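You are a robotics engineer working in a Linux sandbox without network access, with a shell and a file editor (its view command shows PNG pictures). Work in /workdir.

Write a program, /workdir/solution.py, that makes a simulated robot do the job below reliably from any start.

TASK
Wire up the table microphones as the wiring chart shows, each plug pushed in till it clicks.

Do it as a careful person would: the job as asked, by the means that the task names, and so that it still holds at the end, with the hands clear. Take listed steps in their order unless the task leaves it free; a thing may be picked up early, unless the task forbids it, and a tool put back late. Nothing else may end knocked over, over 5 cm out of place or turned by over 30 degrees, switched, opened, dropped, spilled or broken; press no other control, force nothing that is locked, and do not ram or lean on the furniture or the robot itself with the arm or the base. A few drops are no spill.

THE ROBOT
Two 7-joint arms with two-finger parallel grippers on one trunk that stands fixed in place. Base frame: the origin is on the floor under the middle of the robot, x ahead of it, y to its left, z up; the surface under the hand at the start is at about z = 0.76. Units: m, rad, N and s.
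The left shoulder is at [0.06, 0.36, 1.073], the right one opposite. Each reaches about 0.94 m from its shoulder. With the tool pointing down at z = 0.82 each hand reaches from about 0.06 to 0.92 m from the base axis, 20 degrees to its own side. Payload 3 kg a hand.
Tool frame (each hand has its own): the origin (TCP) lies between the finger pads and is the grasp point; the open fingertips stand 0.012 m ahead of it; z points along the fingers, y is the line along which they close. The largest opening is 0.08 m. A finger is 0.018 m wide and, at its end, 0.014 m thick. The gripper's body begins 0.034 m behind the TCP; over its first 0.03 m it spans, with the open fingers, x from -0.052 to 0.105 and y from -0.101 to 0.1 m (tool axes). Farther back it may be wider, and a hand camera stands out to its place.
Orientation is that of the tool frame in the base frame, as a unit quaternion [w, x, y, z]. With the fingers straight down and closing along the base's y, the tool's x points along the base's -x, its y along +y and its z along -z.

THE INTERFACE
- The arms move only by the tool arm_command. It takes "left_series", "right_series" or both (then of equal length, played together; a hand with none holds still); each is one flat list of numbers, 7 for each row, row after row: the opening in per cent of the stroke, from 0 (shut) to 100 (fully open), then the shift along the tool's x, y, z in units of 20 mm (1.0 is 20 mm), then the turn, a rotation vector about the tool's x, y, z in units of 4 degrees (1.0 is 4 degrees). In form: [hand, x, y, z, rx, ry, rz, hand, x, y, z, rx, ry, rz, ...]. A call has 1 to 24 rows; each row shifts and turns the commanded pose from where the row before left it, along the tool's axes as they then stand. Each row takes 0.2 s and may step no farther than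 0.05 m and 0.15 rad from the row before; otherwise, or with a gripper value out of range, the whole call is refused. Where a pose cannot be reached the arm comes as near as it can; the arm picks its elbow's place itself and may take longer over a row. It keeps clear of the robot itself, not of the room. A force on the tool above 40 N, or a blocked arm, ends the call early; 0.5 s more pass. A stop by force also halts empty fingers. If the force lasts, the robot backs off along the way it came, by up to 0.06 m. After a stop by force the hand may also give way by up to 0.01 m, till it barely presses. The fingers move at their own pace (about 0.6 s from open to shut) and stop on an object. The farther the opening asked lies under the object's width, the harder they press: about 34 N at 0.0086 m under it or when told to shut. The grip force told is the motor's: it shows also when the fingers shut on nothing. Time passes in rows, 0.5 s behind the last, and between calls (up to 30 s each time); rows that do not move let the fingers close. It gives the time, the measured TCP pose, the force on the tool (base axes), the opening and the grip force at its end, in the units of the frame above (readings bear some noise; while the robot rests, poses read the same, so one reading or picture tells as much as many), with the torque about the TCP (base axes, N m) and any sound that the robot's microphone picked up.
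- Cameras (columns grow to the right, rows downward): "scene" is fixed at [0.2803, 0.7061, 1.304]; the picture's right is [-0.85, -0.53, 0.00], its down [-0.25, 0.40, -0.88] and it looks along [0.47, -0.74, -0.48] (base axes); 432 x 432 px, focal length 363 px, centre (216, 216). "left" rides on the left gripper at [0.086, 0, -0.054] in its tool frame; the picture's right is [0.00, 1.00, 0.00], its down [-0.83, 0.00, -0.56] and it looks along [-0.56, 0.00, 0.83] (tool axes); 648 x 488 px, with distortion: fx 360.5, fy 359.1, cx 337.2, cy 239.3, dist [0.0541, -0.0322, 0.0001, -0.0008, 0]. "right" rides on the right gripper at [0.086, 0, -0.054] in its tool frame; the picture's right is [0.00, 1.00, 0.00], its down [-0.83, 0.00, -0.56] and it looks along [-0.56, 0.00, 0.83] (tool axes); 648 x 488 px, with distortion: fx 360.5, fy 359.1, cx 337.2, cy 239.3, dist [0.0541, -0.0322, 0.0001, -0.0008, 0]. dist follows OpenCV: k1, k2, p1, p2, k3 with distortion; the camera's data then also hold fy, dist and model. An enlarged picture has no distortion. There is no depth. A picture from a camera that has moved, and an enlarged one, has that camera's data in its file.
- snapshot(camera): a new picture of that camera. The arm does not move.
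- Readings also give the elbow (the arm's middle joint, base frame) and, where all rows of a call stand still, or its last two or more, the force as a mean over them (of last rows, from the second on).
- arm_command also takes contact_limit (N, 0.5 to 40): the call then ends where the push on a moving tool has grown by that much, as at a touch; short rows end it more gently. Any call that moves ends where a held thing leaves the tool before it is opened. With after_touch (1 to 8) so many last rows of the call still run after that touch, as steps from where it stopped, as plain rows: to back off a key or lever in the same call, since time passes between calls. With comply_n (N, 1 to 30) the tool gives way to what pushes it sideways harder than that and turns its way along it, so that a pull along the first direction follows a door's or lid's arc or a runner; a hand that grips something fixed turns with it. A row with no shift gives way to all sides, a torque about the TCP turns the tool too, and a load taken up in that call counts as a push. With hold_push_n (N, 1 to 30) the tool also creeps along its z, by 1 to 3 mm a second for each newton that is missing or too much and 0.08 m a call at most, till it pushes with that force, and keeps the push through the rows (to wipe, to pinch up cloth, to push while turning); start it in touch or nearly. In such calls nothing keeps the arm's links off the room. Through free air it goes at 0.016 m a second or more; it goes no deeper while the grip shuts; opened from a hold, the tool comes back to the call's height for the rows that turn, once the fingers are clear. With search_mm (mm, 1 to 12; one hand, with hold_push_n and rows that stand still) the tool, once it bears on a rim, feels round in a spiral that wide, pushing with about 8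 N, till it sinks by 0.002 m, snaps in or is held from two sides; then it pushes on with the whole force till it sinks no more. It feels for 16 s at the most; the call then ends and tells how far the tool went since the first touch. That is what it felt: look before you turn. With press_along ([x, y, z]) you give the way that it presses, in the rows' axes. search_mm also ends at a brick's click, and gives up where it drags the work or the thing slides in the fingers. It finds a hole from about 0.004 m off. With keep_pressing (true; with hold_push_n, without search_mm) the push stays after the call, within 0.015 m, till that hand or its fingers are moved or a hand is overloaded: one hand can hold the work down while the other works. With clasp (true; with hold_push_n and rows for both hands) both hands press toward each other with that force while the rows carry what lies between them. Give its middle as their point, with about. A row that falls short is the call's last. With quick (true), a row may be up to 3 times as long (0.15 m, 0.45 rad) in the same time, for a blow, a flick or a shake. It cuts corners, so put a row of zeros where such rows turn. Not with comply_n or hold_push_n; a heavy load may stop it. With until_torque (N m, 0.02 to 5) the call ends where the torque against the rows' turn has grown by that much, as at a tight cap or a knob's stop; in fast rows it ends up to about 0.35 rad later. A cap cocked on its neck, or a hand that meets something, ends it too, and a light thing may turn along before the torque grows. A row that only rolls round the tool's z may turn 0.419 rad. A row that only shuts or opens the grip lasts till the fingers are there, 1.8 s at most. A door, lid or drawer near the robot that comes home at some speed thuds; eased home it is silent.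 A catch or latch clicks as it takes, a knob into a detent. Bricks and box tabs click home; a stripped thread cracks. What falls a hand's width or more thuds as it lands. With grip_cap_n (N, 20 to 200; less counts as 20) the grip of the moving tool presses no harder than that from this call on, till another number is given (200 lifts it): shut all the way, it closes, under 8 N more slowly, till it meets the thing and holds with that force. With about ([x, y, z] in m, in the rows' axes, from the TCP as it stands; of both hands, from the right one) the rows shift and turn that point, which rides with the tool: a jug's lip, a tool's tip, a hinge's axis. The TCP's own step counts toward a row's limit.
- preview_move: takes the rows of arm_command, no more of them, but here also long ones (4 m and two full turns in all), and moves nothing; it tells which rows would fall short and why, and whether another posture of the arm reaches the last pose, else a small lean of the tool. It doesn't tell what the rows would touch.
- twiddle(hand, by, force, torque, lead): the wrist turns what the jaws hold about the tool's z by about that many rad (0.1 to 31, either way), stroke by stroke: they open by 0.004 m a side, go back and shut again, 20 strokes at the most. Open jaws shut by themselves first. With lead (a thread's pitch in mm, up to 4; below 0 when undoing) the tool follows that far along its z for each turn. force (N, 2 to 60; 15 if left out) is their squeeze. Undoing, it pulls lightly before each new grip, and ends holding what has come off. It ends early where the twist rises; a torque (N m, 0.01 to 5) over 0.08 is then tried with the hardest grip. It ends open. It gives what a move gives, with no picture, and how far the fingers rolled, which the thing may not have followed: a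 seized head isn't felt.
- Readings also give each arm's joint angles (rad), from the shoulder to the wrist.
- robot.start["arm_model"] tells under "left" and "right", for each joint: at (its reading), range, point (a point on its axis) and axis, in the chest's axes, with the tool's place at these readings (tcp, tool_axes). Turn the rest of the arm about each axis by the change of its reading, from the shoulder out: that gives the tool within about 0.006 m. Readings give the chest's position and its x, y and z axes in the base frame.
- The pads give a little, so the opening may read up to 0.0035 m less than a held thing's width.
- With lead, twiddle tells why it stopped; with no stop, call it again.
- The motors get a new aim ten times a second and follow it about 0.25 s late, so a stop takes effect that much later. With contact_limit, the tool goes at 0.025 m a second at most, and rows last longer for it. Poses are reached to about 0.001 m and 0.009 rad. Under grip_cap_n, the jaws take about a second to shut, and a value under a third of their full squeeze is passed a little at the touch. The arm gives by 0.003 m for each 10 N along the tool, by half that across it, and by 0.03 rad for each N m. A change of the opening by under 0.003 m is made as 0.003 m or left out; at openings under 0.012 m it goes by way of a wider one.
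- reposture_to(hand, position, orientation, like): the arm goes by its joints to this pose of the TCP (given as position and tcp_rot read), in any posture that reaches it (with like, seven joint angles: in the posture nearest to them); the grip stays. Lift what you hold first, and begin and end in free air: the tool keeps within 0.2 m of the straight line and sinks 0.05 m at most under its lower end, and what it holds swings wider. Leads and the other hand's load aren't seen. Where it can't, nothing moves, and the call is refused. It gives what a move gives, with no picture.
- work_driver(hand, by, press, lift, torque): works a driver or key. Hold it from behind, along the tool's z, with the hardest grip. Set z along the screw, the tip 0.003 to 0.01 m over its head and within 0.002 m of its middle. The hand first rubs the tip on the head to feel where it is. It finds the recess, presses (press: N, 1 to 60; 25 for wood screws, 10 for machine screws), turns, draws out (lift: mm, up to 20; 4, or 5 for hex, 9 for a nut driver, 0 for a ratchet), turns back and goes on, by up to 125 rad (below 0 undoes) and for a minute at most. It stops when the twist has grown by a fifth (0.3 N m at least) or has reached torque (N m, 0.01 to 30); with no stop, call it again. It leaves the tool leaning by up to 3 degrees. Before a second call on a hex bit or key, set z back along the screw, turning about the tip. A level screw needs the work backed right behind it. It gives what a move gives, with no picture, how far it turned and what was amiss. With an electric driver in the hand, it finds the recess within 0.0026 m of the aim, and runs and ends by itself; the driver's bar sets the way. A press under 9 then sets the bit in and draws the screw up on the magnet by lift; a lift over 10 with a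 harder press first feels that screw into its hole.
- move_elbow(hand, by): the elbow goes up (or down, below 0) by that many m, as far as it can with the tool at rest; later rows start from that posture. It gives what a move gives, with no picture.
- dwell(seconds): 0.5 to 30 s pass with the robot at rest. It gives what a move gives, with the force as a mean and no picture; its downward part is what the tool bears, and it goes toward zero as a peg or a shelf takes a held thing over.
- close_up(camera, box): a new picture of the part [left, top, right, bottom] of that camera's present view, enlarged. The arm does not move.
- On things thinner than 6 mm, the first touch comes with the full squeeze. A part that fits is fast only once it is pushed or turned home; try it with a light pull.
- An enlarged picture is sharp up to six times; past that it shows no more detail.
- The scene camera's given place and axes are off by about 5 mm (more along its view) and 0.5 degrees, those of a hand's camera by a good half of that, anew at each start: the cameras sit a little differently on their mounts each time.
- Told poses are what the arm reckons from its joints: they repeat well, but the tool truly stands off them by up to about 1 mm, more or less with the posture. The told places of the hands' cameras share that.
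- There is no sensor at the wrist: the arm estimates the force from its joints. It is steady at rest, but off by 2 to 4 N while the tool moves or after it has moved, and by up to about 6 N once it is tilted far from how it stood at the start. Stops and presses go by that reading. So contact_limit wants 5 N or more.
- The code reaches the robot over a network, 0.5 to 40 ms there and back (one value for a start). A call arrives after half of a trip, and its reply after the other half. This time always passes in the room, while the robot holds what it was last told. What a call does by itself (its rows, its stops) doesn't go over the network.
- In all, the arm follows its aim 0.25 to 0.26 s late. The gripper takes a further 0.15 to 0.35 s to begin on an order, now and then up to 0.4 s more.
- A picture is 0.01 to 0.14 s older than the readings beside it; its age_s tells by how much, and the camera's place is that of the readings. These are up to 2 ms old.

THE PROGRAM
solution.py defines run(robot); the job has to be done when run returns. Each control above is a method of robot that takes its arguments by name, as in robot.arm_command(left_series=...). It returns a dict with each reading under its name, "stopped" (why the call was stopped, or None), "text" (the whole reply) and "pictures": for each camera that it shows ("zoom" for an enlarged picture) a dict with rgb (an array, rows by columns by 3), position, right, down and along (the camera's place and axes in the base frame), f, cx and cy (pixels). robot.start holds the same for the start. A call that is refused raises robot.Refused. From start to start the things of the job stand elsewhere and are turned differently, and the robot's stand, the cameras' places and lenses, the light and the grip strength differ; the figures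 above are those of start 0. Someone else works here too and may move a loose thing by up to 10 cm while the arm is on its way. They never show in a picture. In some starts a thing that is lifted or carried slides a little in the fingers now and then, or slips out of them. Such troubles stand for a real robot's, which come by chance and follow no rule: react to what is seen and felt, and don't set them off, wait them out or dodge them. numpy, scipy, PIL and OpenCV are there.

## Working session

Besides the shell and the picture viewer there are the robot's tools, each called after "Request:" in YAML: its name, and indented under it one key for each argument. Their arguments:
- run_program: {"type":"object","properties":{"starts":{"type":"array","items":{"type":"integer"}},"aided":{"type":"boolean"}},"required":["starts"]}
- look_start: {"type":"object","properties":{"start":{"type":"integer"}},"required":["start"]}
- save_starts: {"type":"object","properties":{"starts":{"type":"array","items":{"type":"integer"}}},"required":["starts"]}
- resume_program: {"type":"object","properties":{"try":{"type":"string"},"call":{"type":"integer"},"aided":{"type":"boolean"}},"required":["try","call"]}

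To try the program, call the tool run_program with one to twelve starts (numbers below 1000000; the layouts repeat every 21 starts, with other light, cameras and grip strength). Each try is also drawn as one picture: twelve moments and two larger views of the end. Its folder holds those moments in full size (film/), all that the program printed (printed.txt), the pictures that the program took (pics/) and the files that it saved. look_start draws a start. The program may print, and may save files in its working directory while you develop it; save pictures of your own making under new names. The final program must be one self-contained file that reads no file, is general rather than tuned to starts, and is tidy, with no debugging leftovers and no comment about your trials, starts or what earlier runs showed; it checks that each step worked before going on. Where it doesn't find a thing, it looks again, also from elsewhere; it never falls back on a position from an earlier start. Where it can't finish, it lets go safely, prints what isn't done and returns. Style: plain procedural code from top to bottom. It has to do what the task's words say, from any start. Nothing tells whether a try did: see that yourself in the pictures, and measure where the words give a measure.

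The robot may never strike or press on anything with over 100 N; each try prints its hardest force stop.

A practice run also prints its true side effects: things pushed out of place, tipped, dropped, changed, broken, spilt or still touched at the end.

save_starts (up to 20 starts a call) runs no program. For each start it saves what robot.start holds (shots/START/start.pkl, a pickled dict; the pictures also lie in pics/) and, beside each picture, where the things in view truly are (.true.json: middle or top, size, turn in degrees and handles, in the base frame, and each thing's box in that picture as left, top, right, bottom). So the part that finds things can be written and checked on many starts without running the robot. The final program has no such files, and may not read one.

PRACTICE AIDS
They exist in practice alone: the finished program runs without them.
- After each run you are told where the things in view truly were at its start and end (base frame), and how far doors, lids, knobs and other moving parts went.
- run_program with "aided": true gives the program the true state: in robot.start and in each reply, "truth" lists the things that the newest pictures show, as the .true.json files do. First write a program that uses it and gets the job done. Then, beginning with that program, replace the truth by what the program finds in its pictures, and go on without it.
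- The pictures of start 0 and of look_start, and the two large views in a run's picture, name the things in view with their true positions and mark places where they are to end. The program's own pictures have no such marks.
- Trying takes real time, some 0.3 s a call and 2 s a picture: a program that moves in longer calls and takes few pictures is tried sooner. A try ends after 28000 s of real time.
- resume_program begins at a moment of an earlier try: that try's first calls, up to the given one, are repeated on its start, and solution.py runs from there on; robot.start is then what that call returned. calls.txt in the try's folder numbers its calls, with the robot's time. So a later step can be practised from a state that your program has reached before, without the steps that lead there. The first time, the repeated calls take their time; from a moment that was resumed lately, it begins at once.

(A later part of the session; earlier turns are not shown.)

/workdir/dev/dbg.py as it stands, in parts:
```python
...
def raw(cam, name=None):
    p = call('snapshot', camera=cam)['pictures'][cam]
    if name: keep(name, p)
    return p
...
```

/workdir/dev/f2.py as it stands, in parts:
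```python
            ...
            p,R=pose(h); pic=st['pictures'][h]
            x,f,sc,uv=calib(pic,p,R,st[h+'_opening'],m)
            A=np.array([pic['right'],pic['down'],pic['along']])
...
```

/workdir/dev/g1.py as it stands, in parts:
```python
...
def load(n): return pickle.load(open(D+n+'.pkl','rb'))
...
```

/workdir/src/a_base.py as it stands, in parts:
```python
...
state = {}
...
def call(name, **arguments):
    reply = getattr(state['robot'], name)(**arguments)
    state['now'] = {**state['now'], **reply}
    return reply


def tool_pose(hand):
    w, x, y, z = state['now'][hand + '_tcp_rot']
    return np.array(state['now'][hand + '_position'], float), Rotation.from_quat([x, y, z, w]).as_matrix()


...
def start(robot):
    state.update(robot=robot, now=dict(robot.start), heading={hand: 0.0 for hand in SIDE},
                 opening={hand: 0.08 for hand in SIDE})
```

Request:
run_program:
  starts: [0,1,2,3,4,5,6,7,8,9]
  aided: true

```text
start 0: the program ran to its end; ended at 19 s after 20 calls; force stops 0; side effects: none; picture: runs/013_start0/film.png
truly, at the start (base frame, m): red audio lead middle [0.609, 0.162, 0.763]; red audio plug middle [0.624, 0.326, 0.766], turned -5.0 degrees; red audio plug middle [0.594, -0.002, 0.766], turned 175.0 degrees; white usb lead middle [0.705, 0.183, 0.763]; white usb plug middle [0.761, 0.335, 0.766], turned -20.0 degrees; white usb plug middle [0.648, 0.031, 0.766], turned 160.0 degrees; blue network lead middle [0.733, 0.087, 0.763]; blue network plug middle [0.767, 0.246, 0.766], turned -4.0 degrees; blue network plug middle [0.691, -0.07, 0.766], turned 170.0 degrees; blue network lead middle [0.701, -0.482, 0.763]; blue network plug middle [0.725, -0.319, 0.766], turned -9.0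 degrees; blue network plug middle [0.677, -0.645, 0.766], turned 171.0 degrees; blue network lead middle [0.609, -0.4, 0.763]; blue network plug middle [0.582, -0.238, 0.766], turned 9.0 degrees; blue network plug middle [0.635, -0.563, 0.766], turned -171.0 degrees; blue network lead middle [0.671, -0.33, 0.763]
truly, at the end (base frame, m): red audio lead middle [0.609, 0.162, 0.763]; red audio plug middle [0.624, 0.326, 0.766], turned -5.0 degrees; red audio plug middle [0.594, -0.002, 0.766], turned 175.0 degrees; white usb lead middle [0.705, 0.183, 0.763]; white usb plug middle [0.761, 0.335, 0.766], turned -20.0 degrees; white usb plug middle [0.648, 0.031, 0.766], turned 160.0 degrees; blue network lead middle [0.733, 0.087, 0.763]; blue network plug middle [0.767, 0.246, 0.766], turned -4.0 degrees; blue network plug middle [0.691, -0.07, 0.766], turned 170.0 degrees; blue network lead middle [0.701, -0.482, 0.763]; blue network plug middle [0.725, -0.319, 0.766], turned -9.0 degrees; blue network plug middle [0.677, -0.645, 0.766], turned 171.0 degrees; blue network lead middle [0.609, -0.4, 0.763]; blue network plug middle [0.582, -0.238, 0.766], turned 9.0 degrees; blue network plug middle [0.635, -0.563, 0.766], turned -171.0 degrees; blue network lead middle [0.671, -0.33, 0.763]

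start 1: the program ran to its end; ended at 19 s after 20 calls; force stops 0; side effects: none; picture: runs/013_start1/film.png
truly, at the start (base frame, m): red audio lead middle [0.607, 0.075, 0.763]; red audio plug middle [0.603, 0.24, 0.766], turned 1.0 degrees; red audio plug middle [0.611, -0.09, 0.766], turned -179.0 degrees; white usb lead middle [0.685, 0.107, 0.763]; white usb plug middle [0.648, 0.265, 0.766], turned 8.0 degrees; white usb plug middle [0.736, -0.047, 0.766], turned -163.0 degrees; blue network lead middle [0.706, 0.009, 0.765]; blue network plug middle [0.701, 0.172, 0.766], turned 10.0 degrees; blue network plug middle [0.686, -0.154, 0.766], turned 171.0 degrees; blue network lead middle [0.731, -0.312, 0.763]; blue network plug middle [0.724, -0.148, 0.766], turned 1.0 degrees; blue network plug middle [0.743, -0.476, 0.766], turned -176.0 degrees; blue network lead middle [0.609, -0.39, 0.763]; blue network plug middle [0.58, -0.228, 0.766], turned 10.0 degrees; blue network plug middle [0.637, -0.552, 0.766], turned -170.0 degrees; blue network lead middle [0.715, -0.414, 0.763]
truly, at the end (base frame, m): red audio lead middle [0.607, 0.075, 0.763]; red audio plug middle [0.603, 0.24, 0.766], turned 1.0 degrees; red audio plug middle [0.611, -0.09, 0.766], turned -179.0 degrees; white usb lead middle [0.685, 0.107, 0.763]; white usb plug middle [0.648, 0.265, 0.766], turned 8.0 degrees; white usb plug middle [0.736, -0.047, 0.766], turned -163.0 degrees; blue network lead middle [0.706, 0.009, 0.765]; blue network plug middle [0.701, 0.172, 0.766], turned 10.0 degrees; blue network plug middle [0.686, -0.154, 0.766], turned 171.0 degrees; blue network lead middle [0.731, -0.312, 0.763]; blue network plug middle [0.724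, -0.148, 0.766], turned 1.0 degrees; blue network plug middle [0.743, -0.476, 0.766], turned -176.0 degrees; blue network lead middle [0.609, -0.39, 0.763]; blue network plug middle [0.58, -0.228, 0.766], turned 10.0 degrees; blue network plug middle [0.637, -0.552, 0.766], turned -170.0 degrees; blue network lead middle [0.715, -0.414, 0.763]

start 2: the program ran to its end; ended at 19 s after 20 calls; force stops 0; side effects: none; picture: runs/013_start2/film.png
truly, at the start (base frame, m): red audio lead middle [0.627, -0.005, 0.763]; red audio plug middle [0.613, 0.159, 0.766], turned 5.0 degrees; red audio plug middle [0.64, -0.169, 0.766], turned -175.0 degrees; white usb lead middle [0.654, 0.076, 0.763]; white usb plug middle [0.662, 0.238, 0.766], turned -3.0 degrees; white usb plug middle [0.646, -0.086, 0.766], turned 177.0 degrees; blue network lead middle [0.699, 0.061, 0.763]; blue network plug middle [0.701, 0.225, 0.766], turned -1.0 degrees; blue network plug middle [0.698, -0.104, 0.766], turned 179.0 degrees; blue network lead middle [0.664, -0.371, 0.764]; blue network plug middle [0.722, -0.217, 0.766], turned -20.0 degrees; blue network plug middle [0.606, -0.525, 0.767], turned 160.0 degrees; blue network lead middle [0.628, -0.4, 0.763]; blue network plug middle [0.602, -0.238, 0.766], turned 9.0 degrees; blue network plug middle [0.654, -0.563, 0.766], turned -171.0 degrees; blue network lead middle [0.763, -0.452, 0.763]
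truly, at the end (base frame, m): red audio lead middle [0.627, -0.005, 0.763]; red audio plug middle [0.613, 0.159, 0.766], turned 5.0 degrees; white usb lead middle [0.654, 0.076, 0.763]; white usb plug middle [0.662, 0.238, 0.766], turned -3.0 degrees; white usb plug middle [0.646, -0.086, 0.766], turned 177.0 degrees; blue network lead middle [0.699, 0.061, 0.763]; blue network plug middle [0.701, 0.225, 0.766], turned -1.0 degrees; blue network plug middle [0.698, -0.104, 0.766], turned 179.0 degrees; blue network lead middle [0.664, -0.371, 0.764]; blue network plug middle [0.722, -0.217, 0.766], turned -20.0 degrees; blue network plug middle [0.606, -0.525, 0.767], turned 160.0 degrees; blue network lead middle [0.628, -0.4, 0.763]; blue network plug middle [0.602, -0.238, 0.766], turned 9.0 degrees; blue network plug middle [0.654, -0.563, 0.766], turned -171.0 degrees; blue network lead middle [0.763, -0.452, 0.763]; blue network plug middle [0.776, -0.288, 0.766], turned -5.0 degrees

start 3: the program ran to its end; ended at 18 s after 20 calls; force stops 0; side effects: none; picture: runs/013_start3/film.png
truly, at the start (base frame, m): red audio lead middle [0.662, 0.104, 0.763]; red audio plug middle [0.657, 0.269, 0.766], turned 2.0 degrees; red audio plug middle [0.666, -0.061, 0.766], turned -178.0 degrees; white usb lead middle [0.739, 0.126, 0.763]; white usb plug middle [0.75, 0.288, 0.766], turned -4.0 degrees; white usb plug middle [0.728, -0.036, 0.766], turned 176.0 degrees; blue network lead middle [0.686, 0.173, 0.763]; blue network plug middle [0.685, 0.337, 0.766], turned 0.0 degrees; blue network plug middle [0.686, 0.008, 0.766], turned -180.0 degrees; blue network lead middle [0.591, -0.42, 0.763]; blue network plug middle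 [0.591, -0.255, 0.766], turned 0.0 degrees; blue network plug middle [0.591, -0.584, 0.766], turned 180.0 degrees; blue network lead middle [0.636, -0.406, 0.763]; blue network plug middle [0.645, -0.242, 0.766], turned -3.0 degrees; blue network plug middle [0.626, -0.57, 0.766], turned 177.0 degrees; blue network lead middle [0.689, -0.344, 0.763]
truly, at the end (base frame, m): red audio lead middle [0.662, 0.104, 0.763]; red audio plug middle [0.657, 0.269, 0.766], turned 2.0 degrees; red audio plug middle [0.666, -0.061, 0.766], turned -178.0 degrees; white usb lead middle [0.739, 0.126, 0.763]; white usb plug middle [0.75, 0.288, 0.766], turned -4.0 degrees; white usb plug middle [0.728, -0.036, 0.766], turned 176.0 degrees; blue network lead middle [0.686, 0.173, 0.763]; blue network plug middle [0.685, 0.337, 0.766], turned 0.0 degrees; blue network plug middle [0.686, 0.008, 0.766], turned -180.0 degrees; blue network lead middle [0.591, -0.42, 0.763]; blue network plug middle [0.591, -0.255, 0.766], turned 0.0 degrees; blue network plug middle [0.591, -0.584, 0.766], turned 180.0 degrees; blue network lead middle [0.636, -0.406, 0.763]; blue network plug middle [0.645, -0.242, 0.766], turned -3.0 degrees; blue network plug middle [0.626, -0.57, 0.766], turned 177.0 degrees; blue network lead middle [0.689, -0.344, 0.763]

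start 4: the program ran to its end; ended at 22 s after 20 calls; force stops 0; side effects: none; picture: runs/013_start4/film.png
truly, at the start (base frame, m): red audio lead middle [0.647, 0.127, 0.763]; red audio plug middle [0.669, 0.291, 0.766], turned -8.0 degrees; red audio plug middle [0.625, -0.036, 0.766], turned 172.0 degrees; white usb lead middle [0.727, 0.188, 0.763]; white usb plug middle [0.739, 0.35, 0.766], turned -4.0 degrees; white usb plug middle [0.698, 0.028, 0.766], turned 164.0 degrees; blue network lead middle [0.73, 0.116, 0.764]; blue network plug middle [0.721, 0.28, 0.767], turned 4.0 degrees; blue network plug middle [0.73, -0.048, 0.766], turned 177.0 degrees; blue network lead middle [0.618, -0.398, 0.763]; blue network plug middle [0.618, -0.233, 0.766], turned 0.0 degrees; blue network lead middle [0.75, -0.319, 0.763]; blue network plug middle [0.744, -0.155, 0.766], turned 2.0 degrees; blue network plug middle [0.755, -0.483, 0.766], turned -178.0 degrees; blue network lead middle [0.666, -0.299, 0.763]; blue network plug middle [0.652, -0.135, 0.766], turned 5.0 degrees
truly, at the end (base frame, m): red audio lead middle [0.647, 0.127, 0.763]; red audio plug middle [0.669, 0.291, 0.766], turned -8.0 degrees; red audio plug middle [0.625, -0.036, 0.766], turned 172.0 degrees; white usb lead middle [0.727, 0.188, 0.763]; white usb plug middle [0.739, 0.35, 0.766], turned -4.0 degrees; white usb plug middle [0.698, 0.028, 0.766], turned 164.0 degrees; blue network lead middle [0.73, 0.116, 0.764]; blue network plug middle [0.721, 0.28, 0.767], turned 4.0 degrees; blue network plug middle [0.73, -0.048, 0.766], turned 177.0 degrees; blue network lead middle [0.618, -0.398, 0.763]; blue network plug middle [0.618, -0.562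, 0.766], turned -180.0 degrees; blue network lead middle [0.75, -0.319, 0.763]; blue network plug middle [0.755, -0.483, 0.766], turned -178.0 degrees; blue network lead middle [0.666, -0.299, 0.763]; blue network plug middle [0.652, -0.135, 0.766], turned 5.0 degrees; blue network plug middle [0.679, -0.463, 0.766], turned -175.0 degrees

start 5: the program ran to its end; ended at 19 s after 20 calls; force stops 0; side effects: none; picture: runs/013_start5/film.png
truly, at the start (base frame, m): red audio lead middle [0.628, 0.074, 0.763]; red audio plug middle [0.605, 0.237, 0.766], turned 8.0 degrees; red audio plug middle [0.65, -0.09, 0.766], turned -172.0 degrees; white usb lead middle [0.695, 0.196, 0.764]; white usb plug middle [0.665, 0.356, 0.766], turned 11.0 degrees; white usb plug middle [0.73, 0.038, 0.767], turned -167.0 degrees; blue network lead middle [0.703, 0.1, 0.763]; blue network plug middle [0.705, 0.264, 0.766], turned 1.0 degrees; blue network plug middle [0.701, -0.065, 0.766], turned 180.0 degrees; blue network lead middle [0.603, -0.347, 0.763]; blue network plug middle [0.596, -0.183, 0.766], turned 2.0 degrees; blue network plug middle [0.609, -0.512, 0.766], turned -178.0 degrees; blue network lead middle [0.758, -0.365, 0.763]; blue network plug middle [0.768, -0.201, 0.766], turned -4.0 degrees; blue network plug middle [0.747, -0.529, 0.766], turned 176.0 degrees; blue network lead middle [0.707, -0.394, 0.763]
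truly, at the end (base frame, m): red audio lead middle [0.628, 0.074, 0.763]; red audio plug middle [0.605, 0.237, 0.766], turned 8.0 degrees; red audio plug middle [0.65, -0.09, 0.766], turned -172.0 degrees; white usb lead middle [0.695, 0.196, 0.764]; white usb plug middle [0.665, 0.356, 0.766], turned 11.0 degrees; white usb plug middle [0.73, 0.038, 0.767], turned -167.0 degrees; blue network lead middle [0.703, 0.1, 0.763]; blue network plug middle [0.705, 0.264, 0.766], turned 1.0 degrees; blue network plug middle [0.701, -0.065, 0.766], turned 180.0 degrees; blue network lead middle [0.603, -0.347, 0.763]; blue network plug middle [0.596, -0.183, 0.766], turned 2.0 degrees; blue network plug middle [0.609, -0.512, 0.766], turned -178.0 degrees; blue network lead middle [0.758, -0.365, 0.763]; blue network plug middle [0.768, -0.201, 0.766], turned -4.0 degrees; blue network plug middle [0.747, -0.529, 0.766], turned 176.0 degrees; blue network lead middle [0.707, -0.394, 0.763]

start 6: the program ran to its end; ended at 18 s after 20 calls; force stops 0; side effects: none; picture: runs/013_start6/film.png
truly, at the start (base frame, m): red audio lead middle [0.62, 0.067, 0.763]; red audio plug middle [0.597, 0.231, 0.766], turned 7.0 degrees; red audio plug middle [0.644, -0.096, 0.766], turned -172.0 degrees; white usb lead middle [0.637, 0.179, 0.765]; white usb plug middle [0.666, 0.338, 0.767], turned -19.0 degrees; white usb plug middle [0.635, 0.017, 0.766], turned -177.0 degrees; blue network lead middle [0.644, 0.25, 0.763]; blue network plug middle [0.608, 0.411, 0.766], turned 9.0 degrees; blue network plug middle [0.68, 0.09, 0.766], turned -169.0 degrees; blue network lead middle [0.669, -0.216, 0.763]; blue network plug middle [0.696,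 -0.054, 0.766], turned -11.0 degrees; blue network plug middle [0.647, -0.379, 0.766], turned 174.0 degrees; blue network lead middle [0.622, -0.334, 0.763]; blue network plug middle [0.649, -0.172, 0.766], turned -10.0 degrees; blue network plug middle [0.595, -0.496, 0.766], turned 170.0 degrees; blue network lead middle [0.724, -0.332, 0.763]
truly, at the end (base frame, m): red audio lead middle [0.62, 0.067, 0.763]; red audio plug middle [0.597, 0.231, 0.766], turned 7.0 degrees; red audio plug middle [0.644, -0.096, 0.766], turned -172.0 degrees; white usb lead middle [0.637, 0.179, 0.765]; white usb plug middle [0.666, 0.338, 0.767], turned -19.0 degrees; white usb plug middle [0.635, 0.017, 0.766], turned -177.0 degrees; blue network lead middle [0.644, 0.25, 0.763]; blue network plug middle [0.608, 0.411, 0.766], turned 9.0 degrees; blue network plug middle [0.68, 0.09, 0.766], turned -169.0 degrees; blue network lead middle [0.669, -0.216, 0.763]; blue network plug middle [0.696, -0.054, 0.766], turned -11.0 degrees; blue network plug middle [0.647, -0.379, 0.766], turned 174.0 degrees; blue network lead middle [0.622, -0.334, 0.763]; blue network plug middle [0.649, -0.172, 0.766], turned -10.0 degrees; blue network plug middle [0.595, -0.496, 0.766], turned 170.0 degrees; blue network lead middle [0.724, -0.332, 0.763]

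start 7: the program ran to its end; ended at 19 s after 20 calls; force stops 0; side effects: none; picture: runs/013_start7/film.png
truly, at the start (base frame, m): red audio lead middle [0.599, 0.041, 0.763]; red audio plug middle [0.589, 0.206, 0.766], turned 4.0 degrees; red audio plug middle [0.61, -0.123, 0.766], turned -176.0 degrees; white usb lead middle [0.656, 0.06, 0.763]; white usb plug middle [0.651, 0.222, 0.766], turned 2.0 degrees; white usb plug middle [0.66, -0.103, 0.766], turned -178.0 degrees; blue network lead middle [0.712, 0.038, 0.763]; blue network plug middle [0.69, 0.202, 0.766], turned 7.0 degrees; blue network plug middle [0.733, -0.125, 0.766], turned -173.0 degrees; blue network lead middle [0.591, -0.454, 0.763]; blue network plug middle [0.577, -0.29, 0.766], turned 5.0 degrees; blue network plug middle [0.605, -0.618, 0.766], turned -175.0 degrees; blue network lead middle [0.659, -0.47, 0.763]; blue network plug middle [0.657, -0.306, 0.766], turned 1.0 degrees; blue network plug middle [0.661, -0.635, 0.766], turned -179.0 degrees; blue network lead middle [0.691, -0.393, 0.763]
truly, at the end (base frame, m): red audio lead middle [0.599, 0.041, 0.763]; red audio plug middle [0.589, 0.206, 0.766], turned 4.0 degrees; red audio plug middle [0.61, -0.123, 0.766], turned -176.0 degrees; white usb lead middle [0.656, 0.06, 0.763]; white usb plug middle [0.651, 0.222, 0.766], turned 2.0 degrees; white usb plug middle [0.66, -0.103, 0.766], turned -178.0 degrees; blue network lead middle [0.712, 0.038, 0.763]; blue network plug middle [0.69, 0.202, 0.766], turned 7.0 degrees; blue network plug middle [0.733, -0.125, 0.766], turned -173.0 degrees; blue network lead middle [0.591, -0.454, 0.763]; blue network plug middle [0.577, -0.29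, 0.766], turned 5.0 degrees; blue network plug middle [0.605, -0.618, 0.766], turned -175.0 degrees; blue network lead middle [0.659, -0.47, 0.763]; blue network plug middle [0.657, -0.306, 0.766], turned 1.0 degrees; blue network plug middle [0.661, -0.635, 0.766], turned -179.0 degrees; blue network lead middle [0.691, -0.393, 0.763]

start 8: the program ran to its end; ended at 22 s after 20 calls; force stops 0; side effects: none; picture: runs/013_start8/film.png
truly, at the start (base frame, m): red audio lead middle [0.607, -0.046, 0.763]; red audio plug middle [0.627, 0.117, 0.766], turned -7.0 degrees; red audio plug middle [0.587, -0.21, 0.766], turned 173.0 degrees; white usb lead middle [0.646, 0.093, 0.763]; white usb plug middle [0.636, 0.255, 0.766], turned 4.0 degrees; white usb plug middle [0.656, -0.069, 0.766], turned -176.0 degrees; blue network lead middle [0.71, 0.017, 0.763]; blue network plug middle [0.687, 0.18, 0.766], turned 8.0 degrees; blue network plug middle [0.732, -0.146, 0.766], turned -172.0 degrees; blue network lead middle [0.643, -0.366, 0.763]; blue network plug middle [0.687, -0.208, 0.766], turned -15.0 degrees; blue network plug middle [0.599, -0.525, 0.766], turned 164.0 degrees; blue network lead middle [0.708, -0.501, 0.765]; blue network plug middle [0.669, -0.342, 0.766], turned 10.0 degrees; blue network plug middle [0.758, -0.658, 0.766], turned -161.0 degrees; blue network lead middle [0.709, -0.488, 0.763]
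truly, at the end (base frame, m): red audio lead middle [0.607, -0.046, 0.763]; red audio plug middle [0.627, 0.117, 0.766], turned -7.0 degrees; red audio plug middle [0.587, -0.21, 0.766], turned 173.0 degrees; white usb lead middle [0.646, 0.093, 0.763]; white usb plug middle [0.636, 0.255, 0.766], turned 4.0 degrees; white usb plug middle [0.656, -0.069, 0.766], turned -176.0 degrees; blue network lead middle [0.71, 0.017, 0.763]; blue network plug middle [0.687, 0.18, 0.766], turned 8.0 degrees; blue network lead middle [0.643, -0.366, 0.763]; blue network plug middle [0.687, -0.208, 0.766], turned -15.0 degrees; blue network plug middle [0.599, -0.525, 0.766], turned 164.0 degrees; blue network lead middle [0.708, -0.501, 0.765]; blue network plug middle [0.669, -0.342, 0.766], turned 10.0 degrees; blue network plug middle [0.758, -0.658, 0.766], turned -161.0 degrees; blue network lead middle [0.709, -0.488, 0.763]; blue network plug middle [0.724, -0.324, 0.766], turned 3.0 degrees

start 9: the program ran to its end; ended at 19 s after 20 calls; force stops 0; side effects: none; picture: runs/013_start9/film.png
truly, at the start (base frame, m): red audio lead middle [0.668, -0.048, 0.765]; red audio plug middle [0.625, 0.111, 0.766], turned 13.0 degrees; red audio plug middle [0.697, -0.21, 0.766], turned -178.0 degrees; white usb lead middle [0.701, 0.06, 0.763]; white usb plug middle [0.645, 0.213, 0.766], turned 20.0 degrees; white usb plug middle [0.755, -0.093, 0.766], turned -160.0 degrees; blue network lead middle [0.671, 0.008, 0.764]; blue network plug middle [0.696, 0.171, 0.767], turned -8.0 degrees; blue network plug middle [0.646, -0.154, 0.766], turned 174.0 degrees; blue network lead middle [0.606, -0.403, 0.763]; blue network plug middle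 [0.6, -0.238, 0.766], turned 2.0 degrees; blue network plug middle [0.612, -0.567, 0.766], turned -178.0 degrees; blue network lead middle [0.746, -0.367, 0.763]; blue network plug middle [0.75, -0.202, 0.766], turned -2.0 degrees; blue network plug middle [0.741, -0.531, 0.766], turned 178.0 degrees; blue network lead middle [0.731, -0.436, 0.765]
truly, at the end (base frame, m): red audio lead middle [0.668, -0.048, 0.765]; red audio plug middle [0.625, 0.111, 0.766], turned 13.0 degrees; red audio plug middle [0.697, -0.21, 0.766], turned -178.0 degrees; white usb lead middle [0.701, 0.06, 0.763]; white usb plug middle [0.645, 0.213, 0.766], turned 20.0 degrees; white usb plug middle [0.755, -0.093, 0.766], turned -160.0 degrees; blue network lead middle [0.671, 0.008, 0.764]; blue network plug middle [0.696, 0.171, 0.767], turned -8.0 degrees; blue network plug middle [0.646, -0.154, 0.766], turned 174.0 degrees; blue network lead middle [0.606, -0.403, 0.763]; blue network plug middle [0.6, -0.238, 0.766], turned 2.0 degrees; blue network plug middle [0.612, -0.567, 0.766], turned -178.0 degrees; blue network lead middle [0.746, -0.367, 0.763]; blue network plug middle [0.75, -0.202, 0.766], turned -2.0 degrees; blue network plug middle [0.741, -0.531, 0.766], turned 178.0 degrees; blue network lead middle [0.731, -0.436, 0.765]
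```

```bash
cd /workdir
cat > dev/off.py <<'EOF'
import sys,glob,pickle,time
def load_src(*parts):
    g={}
    for f in sorted(glob.glob('/workdir/src/*.py')):
        if not parts or f.split('/')[-1][0] in parts: exec(compile(open(f).read(),f,'exec'),g)
    return g
def L(run,name): return pickle.load(open(f'/workdir/runs/{run}/{name}.pkl','rb'))
def sheet(ims,cols,out='/workdir/v/a.png',scale=1):
    import numpy as np,cv2
    ims=[cv2.cvtColor(i,cv2.COLOR_GRAY2RGB) if i.ndim==2 else i for i in ims]
    h=max(i.shape[0] for i in ims); w=max(i.shape[1] for i in ims)
    M=np.zeros((h*((len(ims)+cols-1)//cols),w*cols,3),np.uint8)
    for k,i in enumerate(ims): M[k//cols*h:k//cols*h+i.shape[0],k%cols*w:k%cols*w+i.shape[1]]=i
    if scale!=1: M=cv2.resize(M,None,fx=scale,fy=scale,interpolation=cv2.INTER_AREA if scale<1 else cv2.INTER_CUBIC)
    cv2.imwrite(out,M[:,:,::-1])
EOF
python3 -c "
import sys; sys.path.insert(0,'dev')
from off import *
ims=[]
for s in (1,3,5,7):
    for n in ('o_left1','u_left0','u_right1','o_right1'):
        ims.append(L(f'013_start{s}',n)['rgb'][::-1,::-1])
sheet(ims,4,scale=0.75)
"
```

```text
(no output)
```

View /workdir/v/a.png

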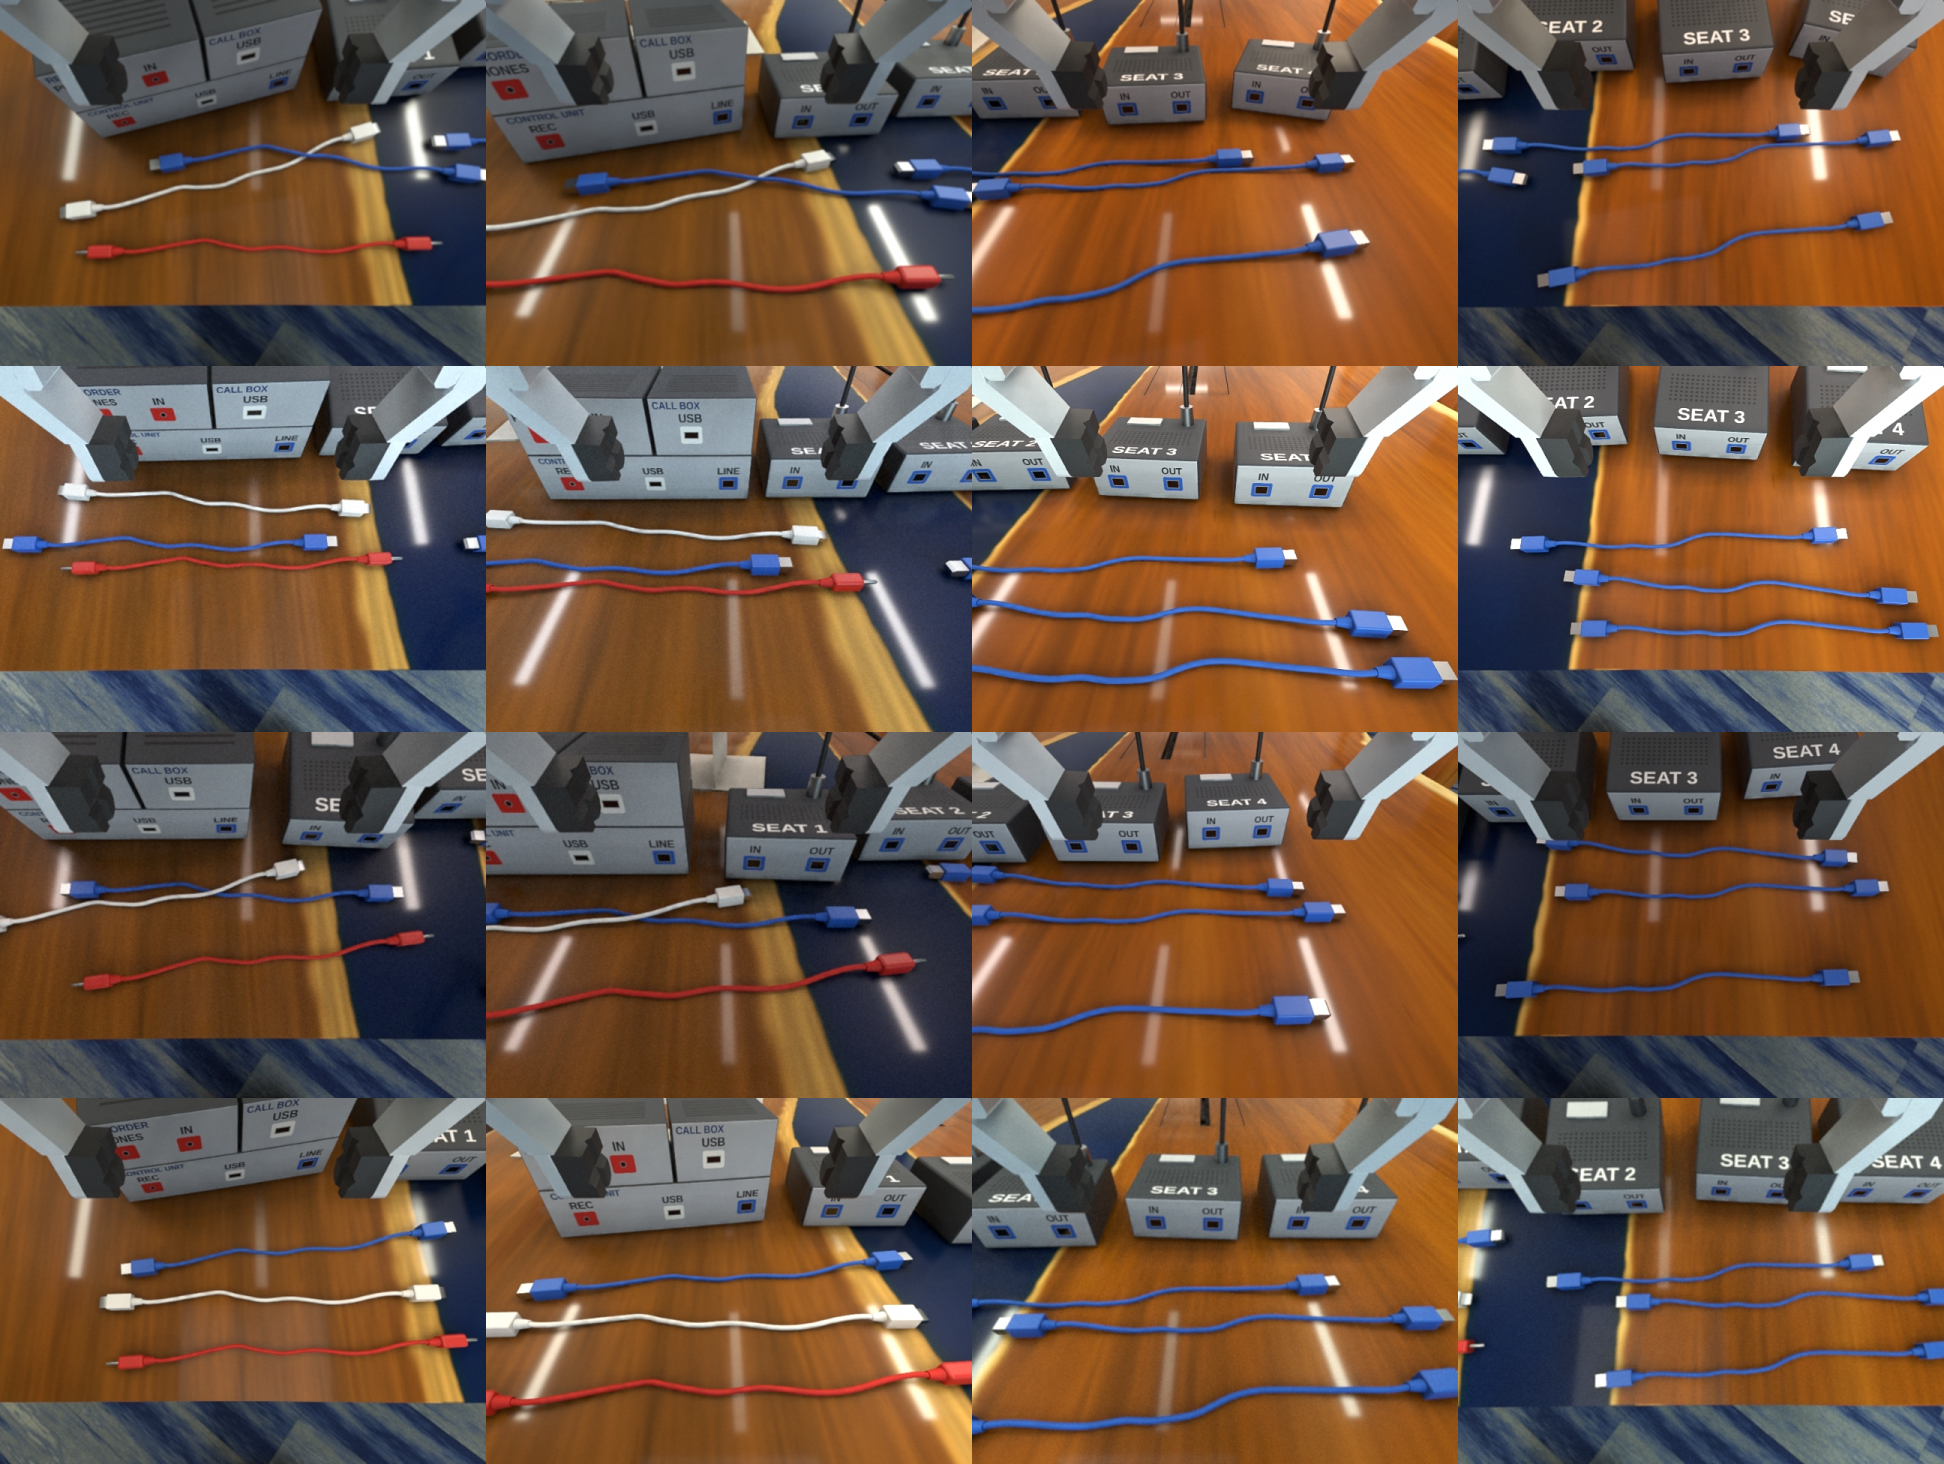

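```bash
cd /workdir; python3 - <<'EOF'
import sys; sys.path.insert(0,'dev')
from off import *
from lib0 import project
import numpy as np, cv2
ims=[]
for i in range(6):
    p=L('005_start0',f'L0_z{i}'); ims.append(p['rgb'][::-1,::-1]); 
print({k:v for k,v in p.items() if k!='rgb'}, p['rgb'].shape)
p=L('013_start1','o_left1'); print({k:v for k,v in p.items() if k not in('rgb','now')}); print(p['now']['left_position'],p['now']['left_tcp_rot'])
sheet(ims,3,scale=0.8)
EOF
```

```text
{'position': array([0.5977, 0.134 , 0.8835]), 'right': array([-1.5e-03,  1.0e+00,  7.0e-04]), 'down': array([0.4369, 0.    , 0.8995]), 'along': array([ 0.8995,  0.0016, -0.4369]), 'f': 1959.3, 'cx': -544.6, 'cy': -197.4, 'age_s': 0.041} (488, 648, 3)
{'position': array([0.5986, 0.0993, 1.0596]), 'right': array([0.0021, 1.    , 0.0051]), 'down': array([ 0.9679, -0.0032,  0.2514]), 'along': array([ 0.2514,  0.0044, -0.9679]), 'f': 360.5, 'cx': 337.2, 'cy': 239.3, 'fy': 359.1, 'dist': array([ 0.0541, -0.0322,  0.0001, -0.0008,  0.    ]), 'model': 'radial', 'age_s': 0.052}
[0.6618, 0.1001, 0.9794] [-0.172, 0.0, 0.985, 0.003]
```

View /workdir/v/a.png

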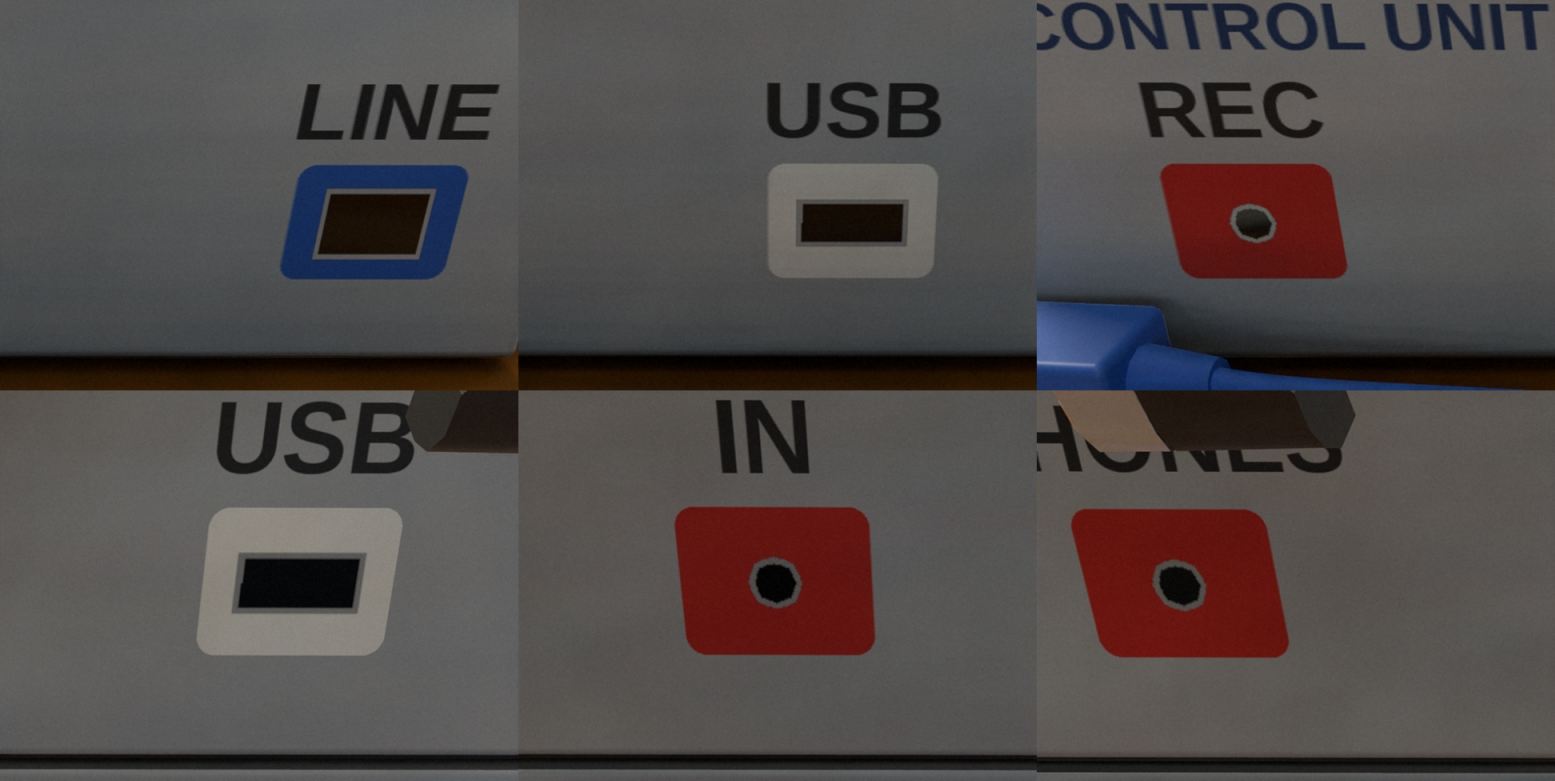

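```bash
cd /workdir; cat > src/b_camera.py <<'EOF'


# ---------------------------------------------------------------- the hand cameras

CAMERA_MOUNT = np.array([0.086, 0.0, -0.054])
PAD_REAR_X, PAD_FRONT_X, PAD_TIP_Z, PAD_TOP_Z, PAD_DEPTH = 0.0112, -0.0055, 0.0086, -0.0073, 0.0081


def make_view(hand, picture):
    point, axes = tool_pose(hand)
    return {'rgb': picture['rgb'].astype(np.float32), 'tool': (point, axes),
            'origin': point + axes @ state['mount'][hand],
            'axes': np.array([picture['right'], picture['down'], picture['along']], float),
            'focal': np.array([picture['f'], picture.get('fy', picture['f'])]),
            'centre': np.array([picture['cx'], picture['cy']]) - 0.5,
            'dist': np.array(picture.get('dist', np.zeros(5)), float),
            'opening': state['now'][hand + '_opening'], 'hand': hand}


def look(hand):
    return make_view(hand, call('snapshot', camera=hand)['pictures'][hand])


def project(view, points):
    """Pixels of points; those behind the camera or far to its side land outside the picture."""
    local = (points - view['origin']) @ view['axes'].T
    depth = np.maximum(local[..., 2], 1e-4)
    x, y = np.clip(local[..., 0] / depth, -1.3, 1.3), np.clip(local[..., 1] / depth, -1.0, 1.0)
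    k1, k2, p1, p2, k3 = view['dist']
    r2 = np.minimum(x * x + y * y, 1.6)
    gain = 1 + r2 * (k1 + r2 * (k2 + r2 * k3))
    bent = np.stack([x * gain + 2 * p1 * x * y + p2 * (r2 + 2 * x * x),
                     y * gain + 2 * p2 * x * y + p1 * (r2 + 2 * y * y)], -1)
    return view['centre'] + view['focal'] * bent


def sample(image, pixels):
    flat = np.asarray(pixels, np.float32).reshape(-1, 2)
    padded = np.vstack([flat, np.zeros((-len(flat) % 512, 2), np.float32)]).reshape(-1, 512, 2)
    values = cv2.remap(image, padded, None, cv2.INTER_LINEAR, borderMode=cv2.BORDER_REPLICATE)
    return values.reshape((-1,) + image.shape[2:])[:len(flat)].reshape(pixels.shape[:-1] + image.shape[2:])


def blur(image, sigma):
    return cv2.GaussianBlur(np.asarray(image, np.float32), (0, 0), sigma)


def clear_of_fingers(view):
    """1 where the picture shows the room, 0 on its rim and on the hand's own fingers."""
    point, axes = view['tool']
    free = np.zeros(view['rgb'].shape[:2], np.uint8)
    free[2:-2, 2:-2] = 1
    for side in (-1, 1):
        corners = np.array([[x, side * (view['opening'] / 2 + y), z] for x in (-0.011, 0.013)
                            for y, z in ((-0.002, 0.011), (0.016, 0.011), (-0.002, -0.012), (0.03, -0.04), (0.02, -0.01))])
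        cv2.fillConvexPoly(free, cv2.convexHull(project(view, point + corners @ axes.T).astype(np.int32)), 0)
    return free.astype(np.float32)


def mount_seen_in(view):
    """Where the camera sits on the hand, from the edges of the finger pads in its picture."""
    point, axes = view['tool']
    half = view['opening'] / 2
    ends = np.array([edge for s in (-1, 1) for edge in (
        [(PAD_REAR_X, s * (half + PAD_DEPTH), PAD_TOP_Z + 0.002), (PAD_REAR_X - 0.001, s * (half + PAD_DEPTH), PAD_TIP_Z - 0.002)],
        [(PAD_REAR_X - 0.001, s * (half + 0.002), PAD_TIP_Z), (PAD_REAR_X - 0.001, s * (half + 0.007), PAD_TIP_Z)],
        [(PAD_FRONT_X, s * (half + 0.001), PAD_TOP_Z), (PAD_FRONT_X, s * (half + 0.005), PAD_TOP_Z)])])
    share = np.linspace(0, 1, 8)[None, :, None]
    edges = point + (ends[:, :1] * (1 - share) + ends[:, 1:] * share) @ axes.T
    pixels = project(view, edges)
    run = pixels[:, -1] - pixels[:, 0]
    normal = np.stack([-run[:, 1], run[:, 0]], 1) / np.linalg.norm(run, axis=1)[:, None]
    pads = project(view, point + np.repeat([[0, -half - 0.004, 0.002], [0, half + 0.004, 0.002]], 3, 0) @ axes.T)
    normal *= np.sign(((pixels.mean(1) - pads) * normal).sum(1))[:, None]

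    image = blur(view['rgb'], 1.0)
    steps = np.arange(-0.0105, 0.0106, 0.00075)
    offsets = np.stack(np.meshgrid(steps, steps, steps), -1).reshape(-1, 3)
    tried = project(view, edges - offsets[:, None, None])
    levels = np.log(image + 8)
    step = sample(levels, tried + 2.5 * normal[:, None]) - sample(levels, tried - 2.5 * normal[:, None])
    contrast = np.minimum(np.linalg.norm(step, axis=-1), 1.0)
    contrast[:, [0, 3]] = 2 * np.clip(step[:, [0, 3]].mean(-1), 0, 1)
    offset = offsets[np.argmax(contrast.mean((1, 2)) - 0.002 * ((offsets / 0.003) ** 2).sum(1))]

    for span in (5.0, 3.5):
        pixels = project(view, edges - offset)
        across = np.arange(-span, span + 0.01, 0.25)
        profile = sample(image, pixels[:, None] + across[:, None, None] * normal[:, None, None]).mean(2)
        slope = np.linalg.norm(profile[:, 8:] - profile[:, :-8], axis=-1) + 1e-3
        crest = np.maximum(slope - 0.7 * slope.max(1, keepdims=True), 0)
        found = pixels.mean(1) + normal * ((crest * across[4:-4]).sum(1) / crest.sum(1))[:, None]
        weight = np.minimum(slope.max(1) / 15, 1)
        offset = least_squares(lambda x: ((project(view, edges - x).mean(1) - found) * normal).sum(1) * weight,
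                               offset, x_scale=1e-3, loss='soft_l1', f_scale=0.7).x
    return axes.T @ (view['origin'] + offset - point)


def calibrate(hand, views):
    """Sets the camera's place on the hand from these pictures, and corrects them too."""
    state['mount'][hand] = np.median([mount_seen_in(view) for view in views], axis=0)
    for view in views:
        view['origin'] = view['tool'][0] + view['tool'][1] @ state['mount'][hand]
EOF
sed -i 's/opening={hand: 0.08 for hand in SIDE})/opening={hand: 0.08 for hand in SIDE}, mount={hand: CAMERA_MOUNT for hand in SIDE})/' src/a_base.py
cat >> dev/off.py <<'EOF'
def views_of(g,run,names):
    out=[]
    for n in names:
        p=L(run,n); hand='left' if 'left' in n else 'right'
        g['state'].setdefault('mount',{h:g['CAMERA_MOUNT'] for h in ('left','right')})
        g['state']['now']=p['now']; v=g['make_view'](hand,p); v['name']=n; v['truth']=p['now'].get('truth'); v['told']=p['position']; out.append(v)
    return out
EOF
python3 - <<'EOF'
import sys; sys.path.insert(0,'dev')
from off import *
import numpy as np
g=load_src()
al=[]
for s in range(10):
    for h,names in (('left',['s_left','o_left0','o_left1','u_left0','u_left1']),('right',['s_right','o_right0','o_right1','o_right2','u_right0','u_right1'])):
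        g['state'].clear()
        vs=views_of(g,f'013_start{s}',names); t=time.time()
        m=np.array([g['mount_seen_in'](v) for v in vs])*1000
        med=np.median(m,0); al.append(med)
        print(s,h,med.round(1),'dev',np.abs(m-med).max(1).round(1),round(time.time()-t,1), 'told',np.array([v['tool'][1].T@(v['told']-v['tool'][0]) for v in vs]).std(0).round(5)*1000)
print(np.mean(al,0),np.std(al,0))
EOF
```

```text
0 left [ 88.   -1.6 -53.5] dev [0.1 0.  0.1 0.3 0.1] 0.6 told [0.14 0.14 0.07]
0 right [ 89.1   2.2 -61.5] dev [0.3 0.1 0.1 0.2 0.  0.2] 0.6 told [0.15 0.15 0.39]
1 left [ 86.9  -0.8 -53.5] dev [0.  0.2 0.2 0.2 0.1] 0.5 told [0.27 0.16 0.23]
1 right [ 87.4   1.2 -56.3] dev [0.1 0.1 0.5 0.1 0.1 0.1] 0.6 told [0.16 0.16 0.25]
2 left [ 86.   -0.1 -56.1] dev [0.1 0.1 0.1 0.  0.2] 0.5 told [0.18 0.18 0.17]
2 right [ 87.8  -0.2 -55.6] dev [0.1 0.1 0.1 0.  0.1 0.1] 0.6 told [0.18 0.19 0.14]
3 left [ 87.9   1.6 -59.2] dev [0.  0.2 0.1 0.2 0.1] 0.5 told [0.08 0.16 0.06]
3 right [ 86.6   1.3 -56.3] dev [0.1 0.1 0.2 0.1 0.1 0.1] 0.7 told [0.16 0.1  0.47]
4 left [ 86.1  -2.5 -51.5] dev [0.1 0.1 0.1 0.1 0.2] 0.5 told [0.19 0.19 0.22]
4 right [ 86.9   2.5 -54. ] dev [0.2 0.1 0.3 0.  0.3 0.2] 0.6 told [0.18 0.25 0.47]
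5 left [ 81.1  -2.  -47.9] dev [0.2 0.  0.  0.2 0.1] 0.5 told [0.14 0.18 0.18]
5 right [ 86.7  -0.2 -55.3] dev [0.  0.  0.  0.1 0.2 0.1] 0.6 told [0.21 0.19 0.27]
6 left [ 84.2  -2.9 -56.4] dev [0.3 0.1 0.1 0.2 0.4] 0.5 told [0.18 0.13 0.14]
6 right [ 85.7   2.1 -52.4] dev [0.1 0.2 0.1 0.1 0.1 0.1] 0.6 told [0.15 0.07 0.36]
7 left [ 87.   -1.2 -52.3] dev [0.1 0.1 0.1 0.2 0.1] 0.6 told [0.16 0.12 0.17]
7 right [ 85.4  -3.5 -57.1] dev [0.  0.1 0.  0.1 0.2 0.2] 0.6 told [0.19 0.16 0.21]
8 left [ 86.5  -3.5 -55.1] dev [0.2 0.1 0.1 0.1 0.7] 0.5 told [0.12 0.3  0.15]
8 right [ 86.5  -0.7 -54.7] dev [0.1 0.2 0.  0.  0.1 0.2] 0.6 told [0.2  0.17 0.42]
9 left [ 84.5   2.9 -51.1] dev [0.1 0.1 0.  0.1 0.1] 0.5 told [0.16 0.13 0.09]
9 right [ 88.    2.9 -53.7] dev [0.1 0.2 0.1 0.2 0.1 0.1] 0.6 told [0.15 0.19 0.19]
[ 86.42216297  -0.12986409 -54.66650643] [1.68932849 2.07460214 2.90880792]
```

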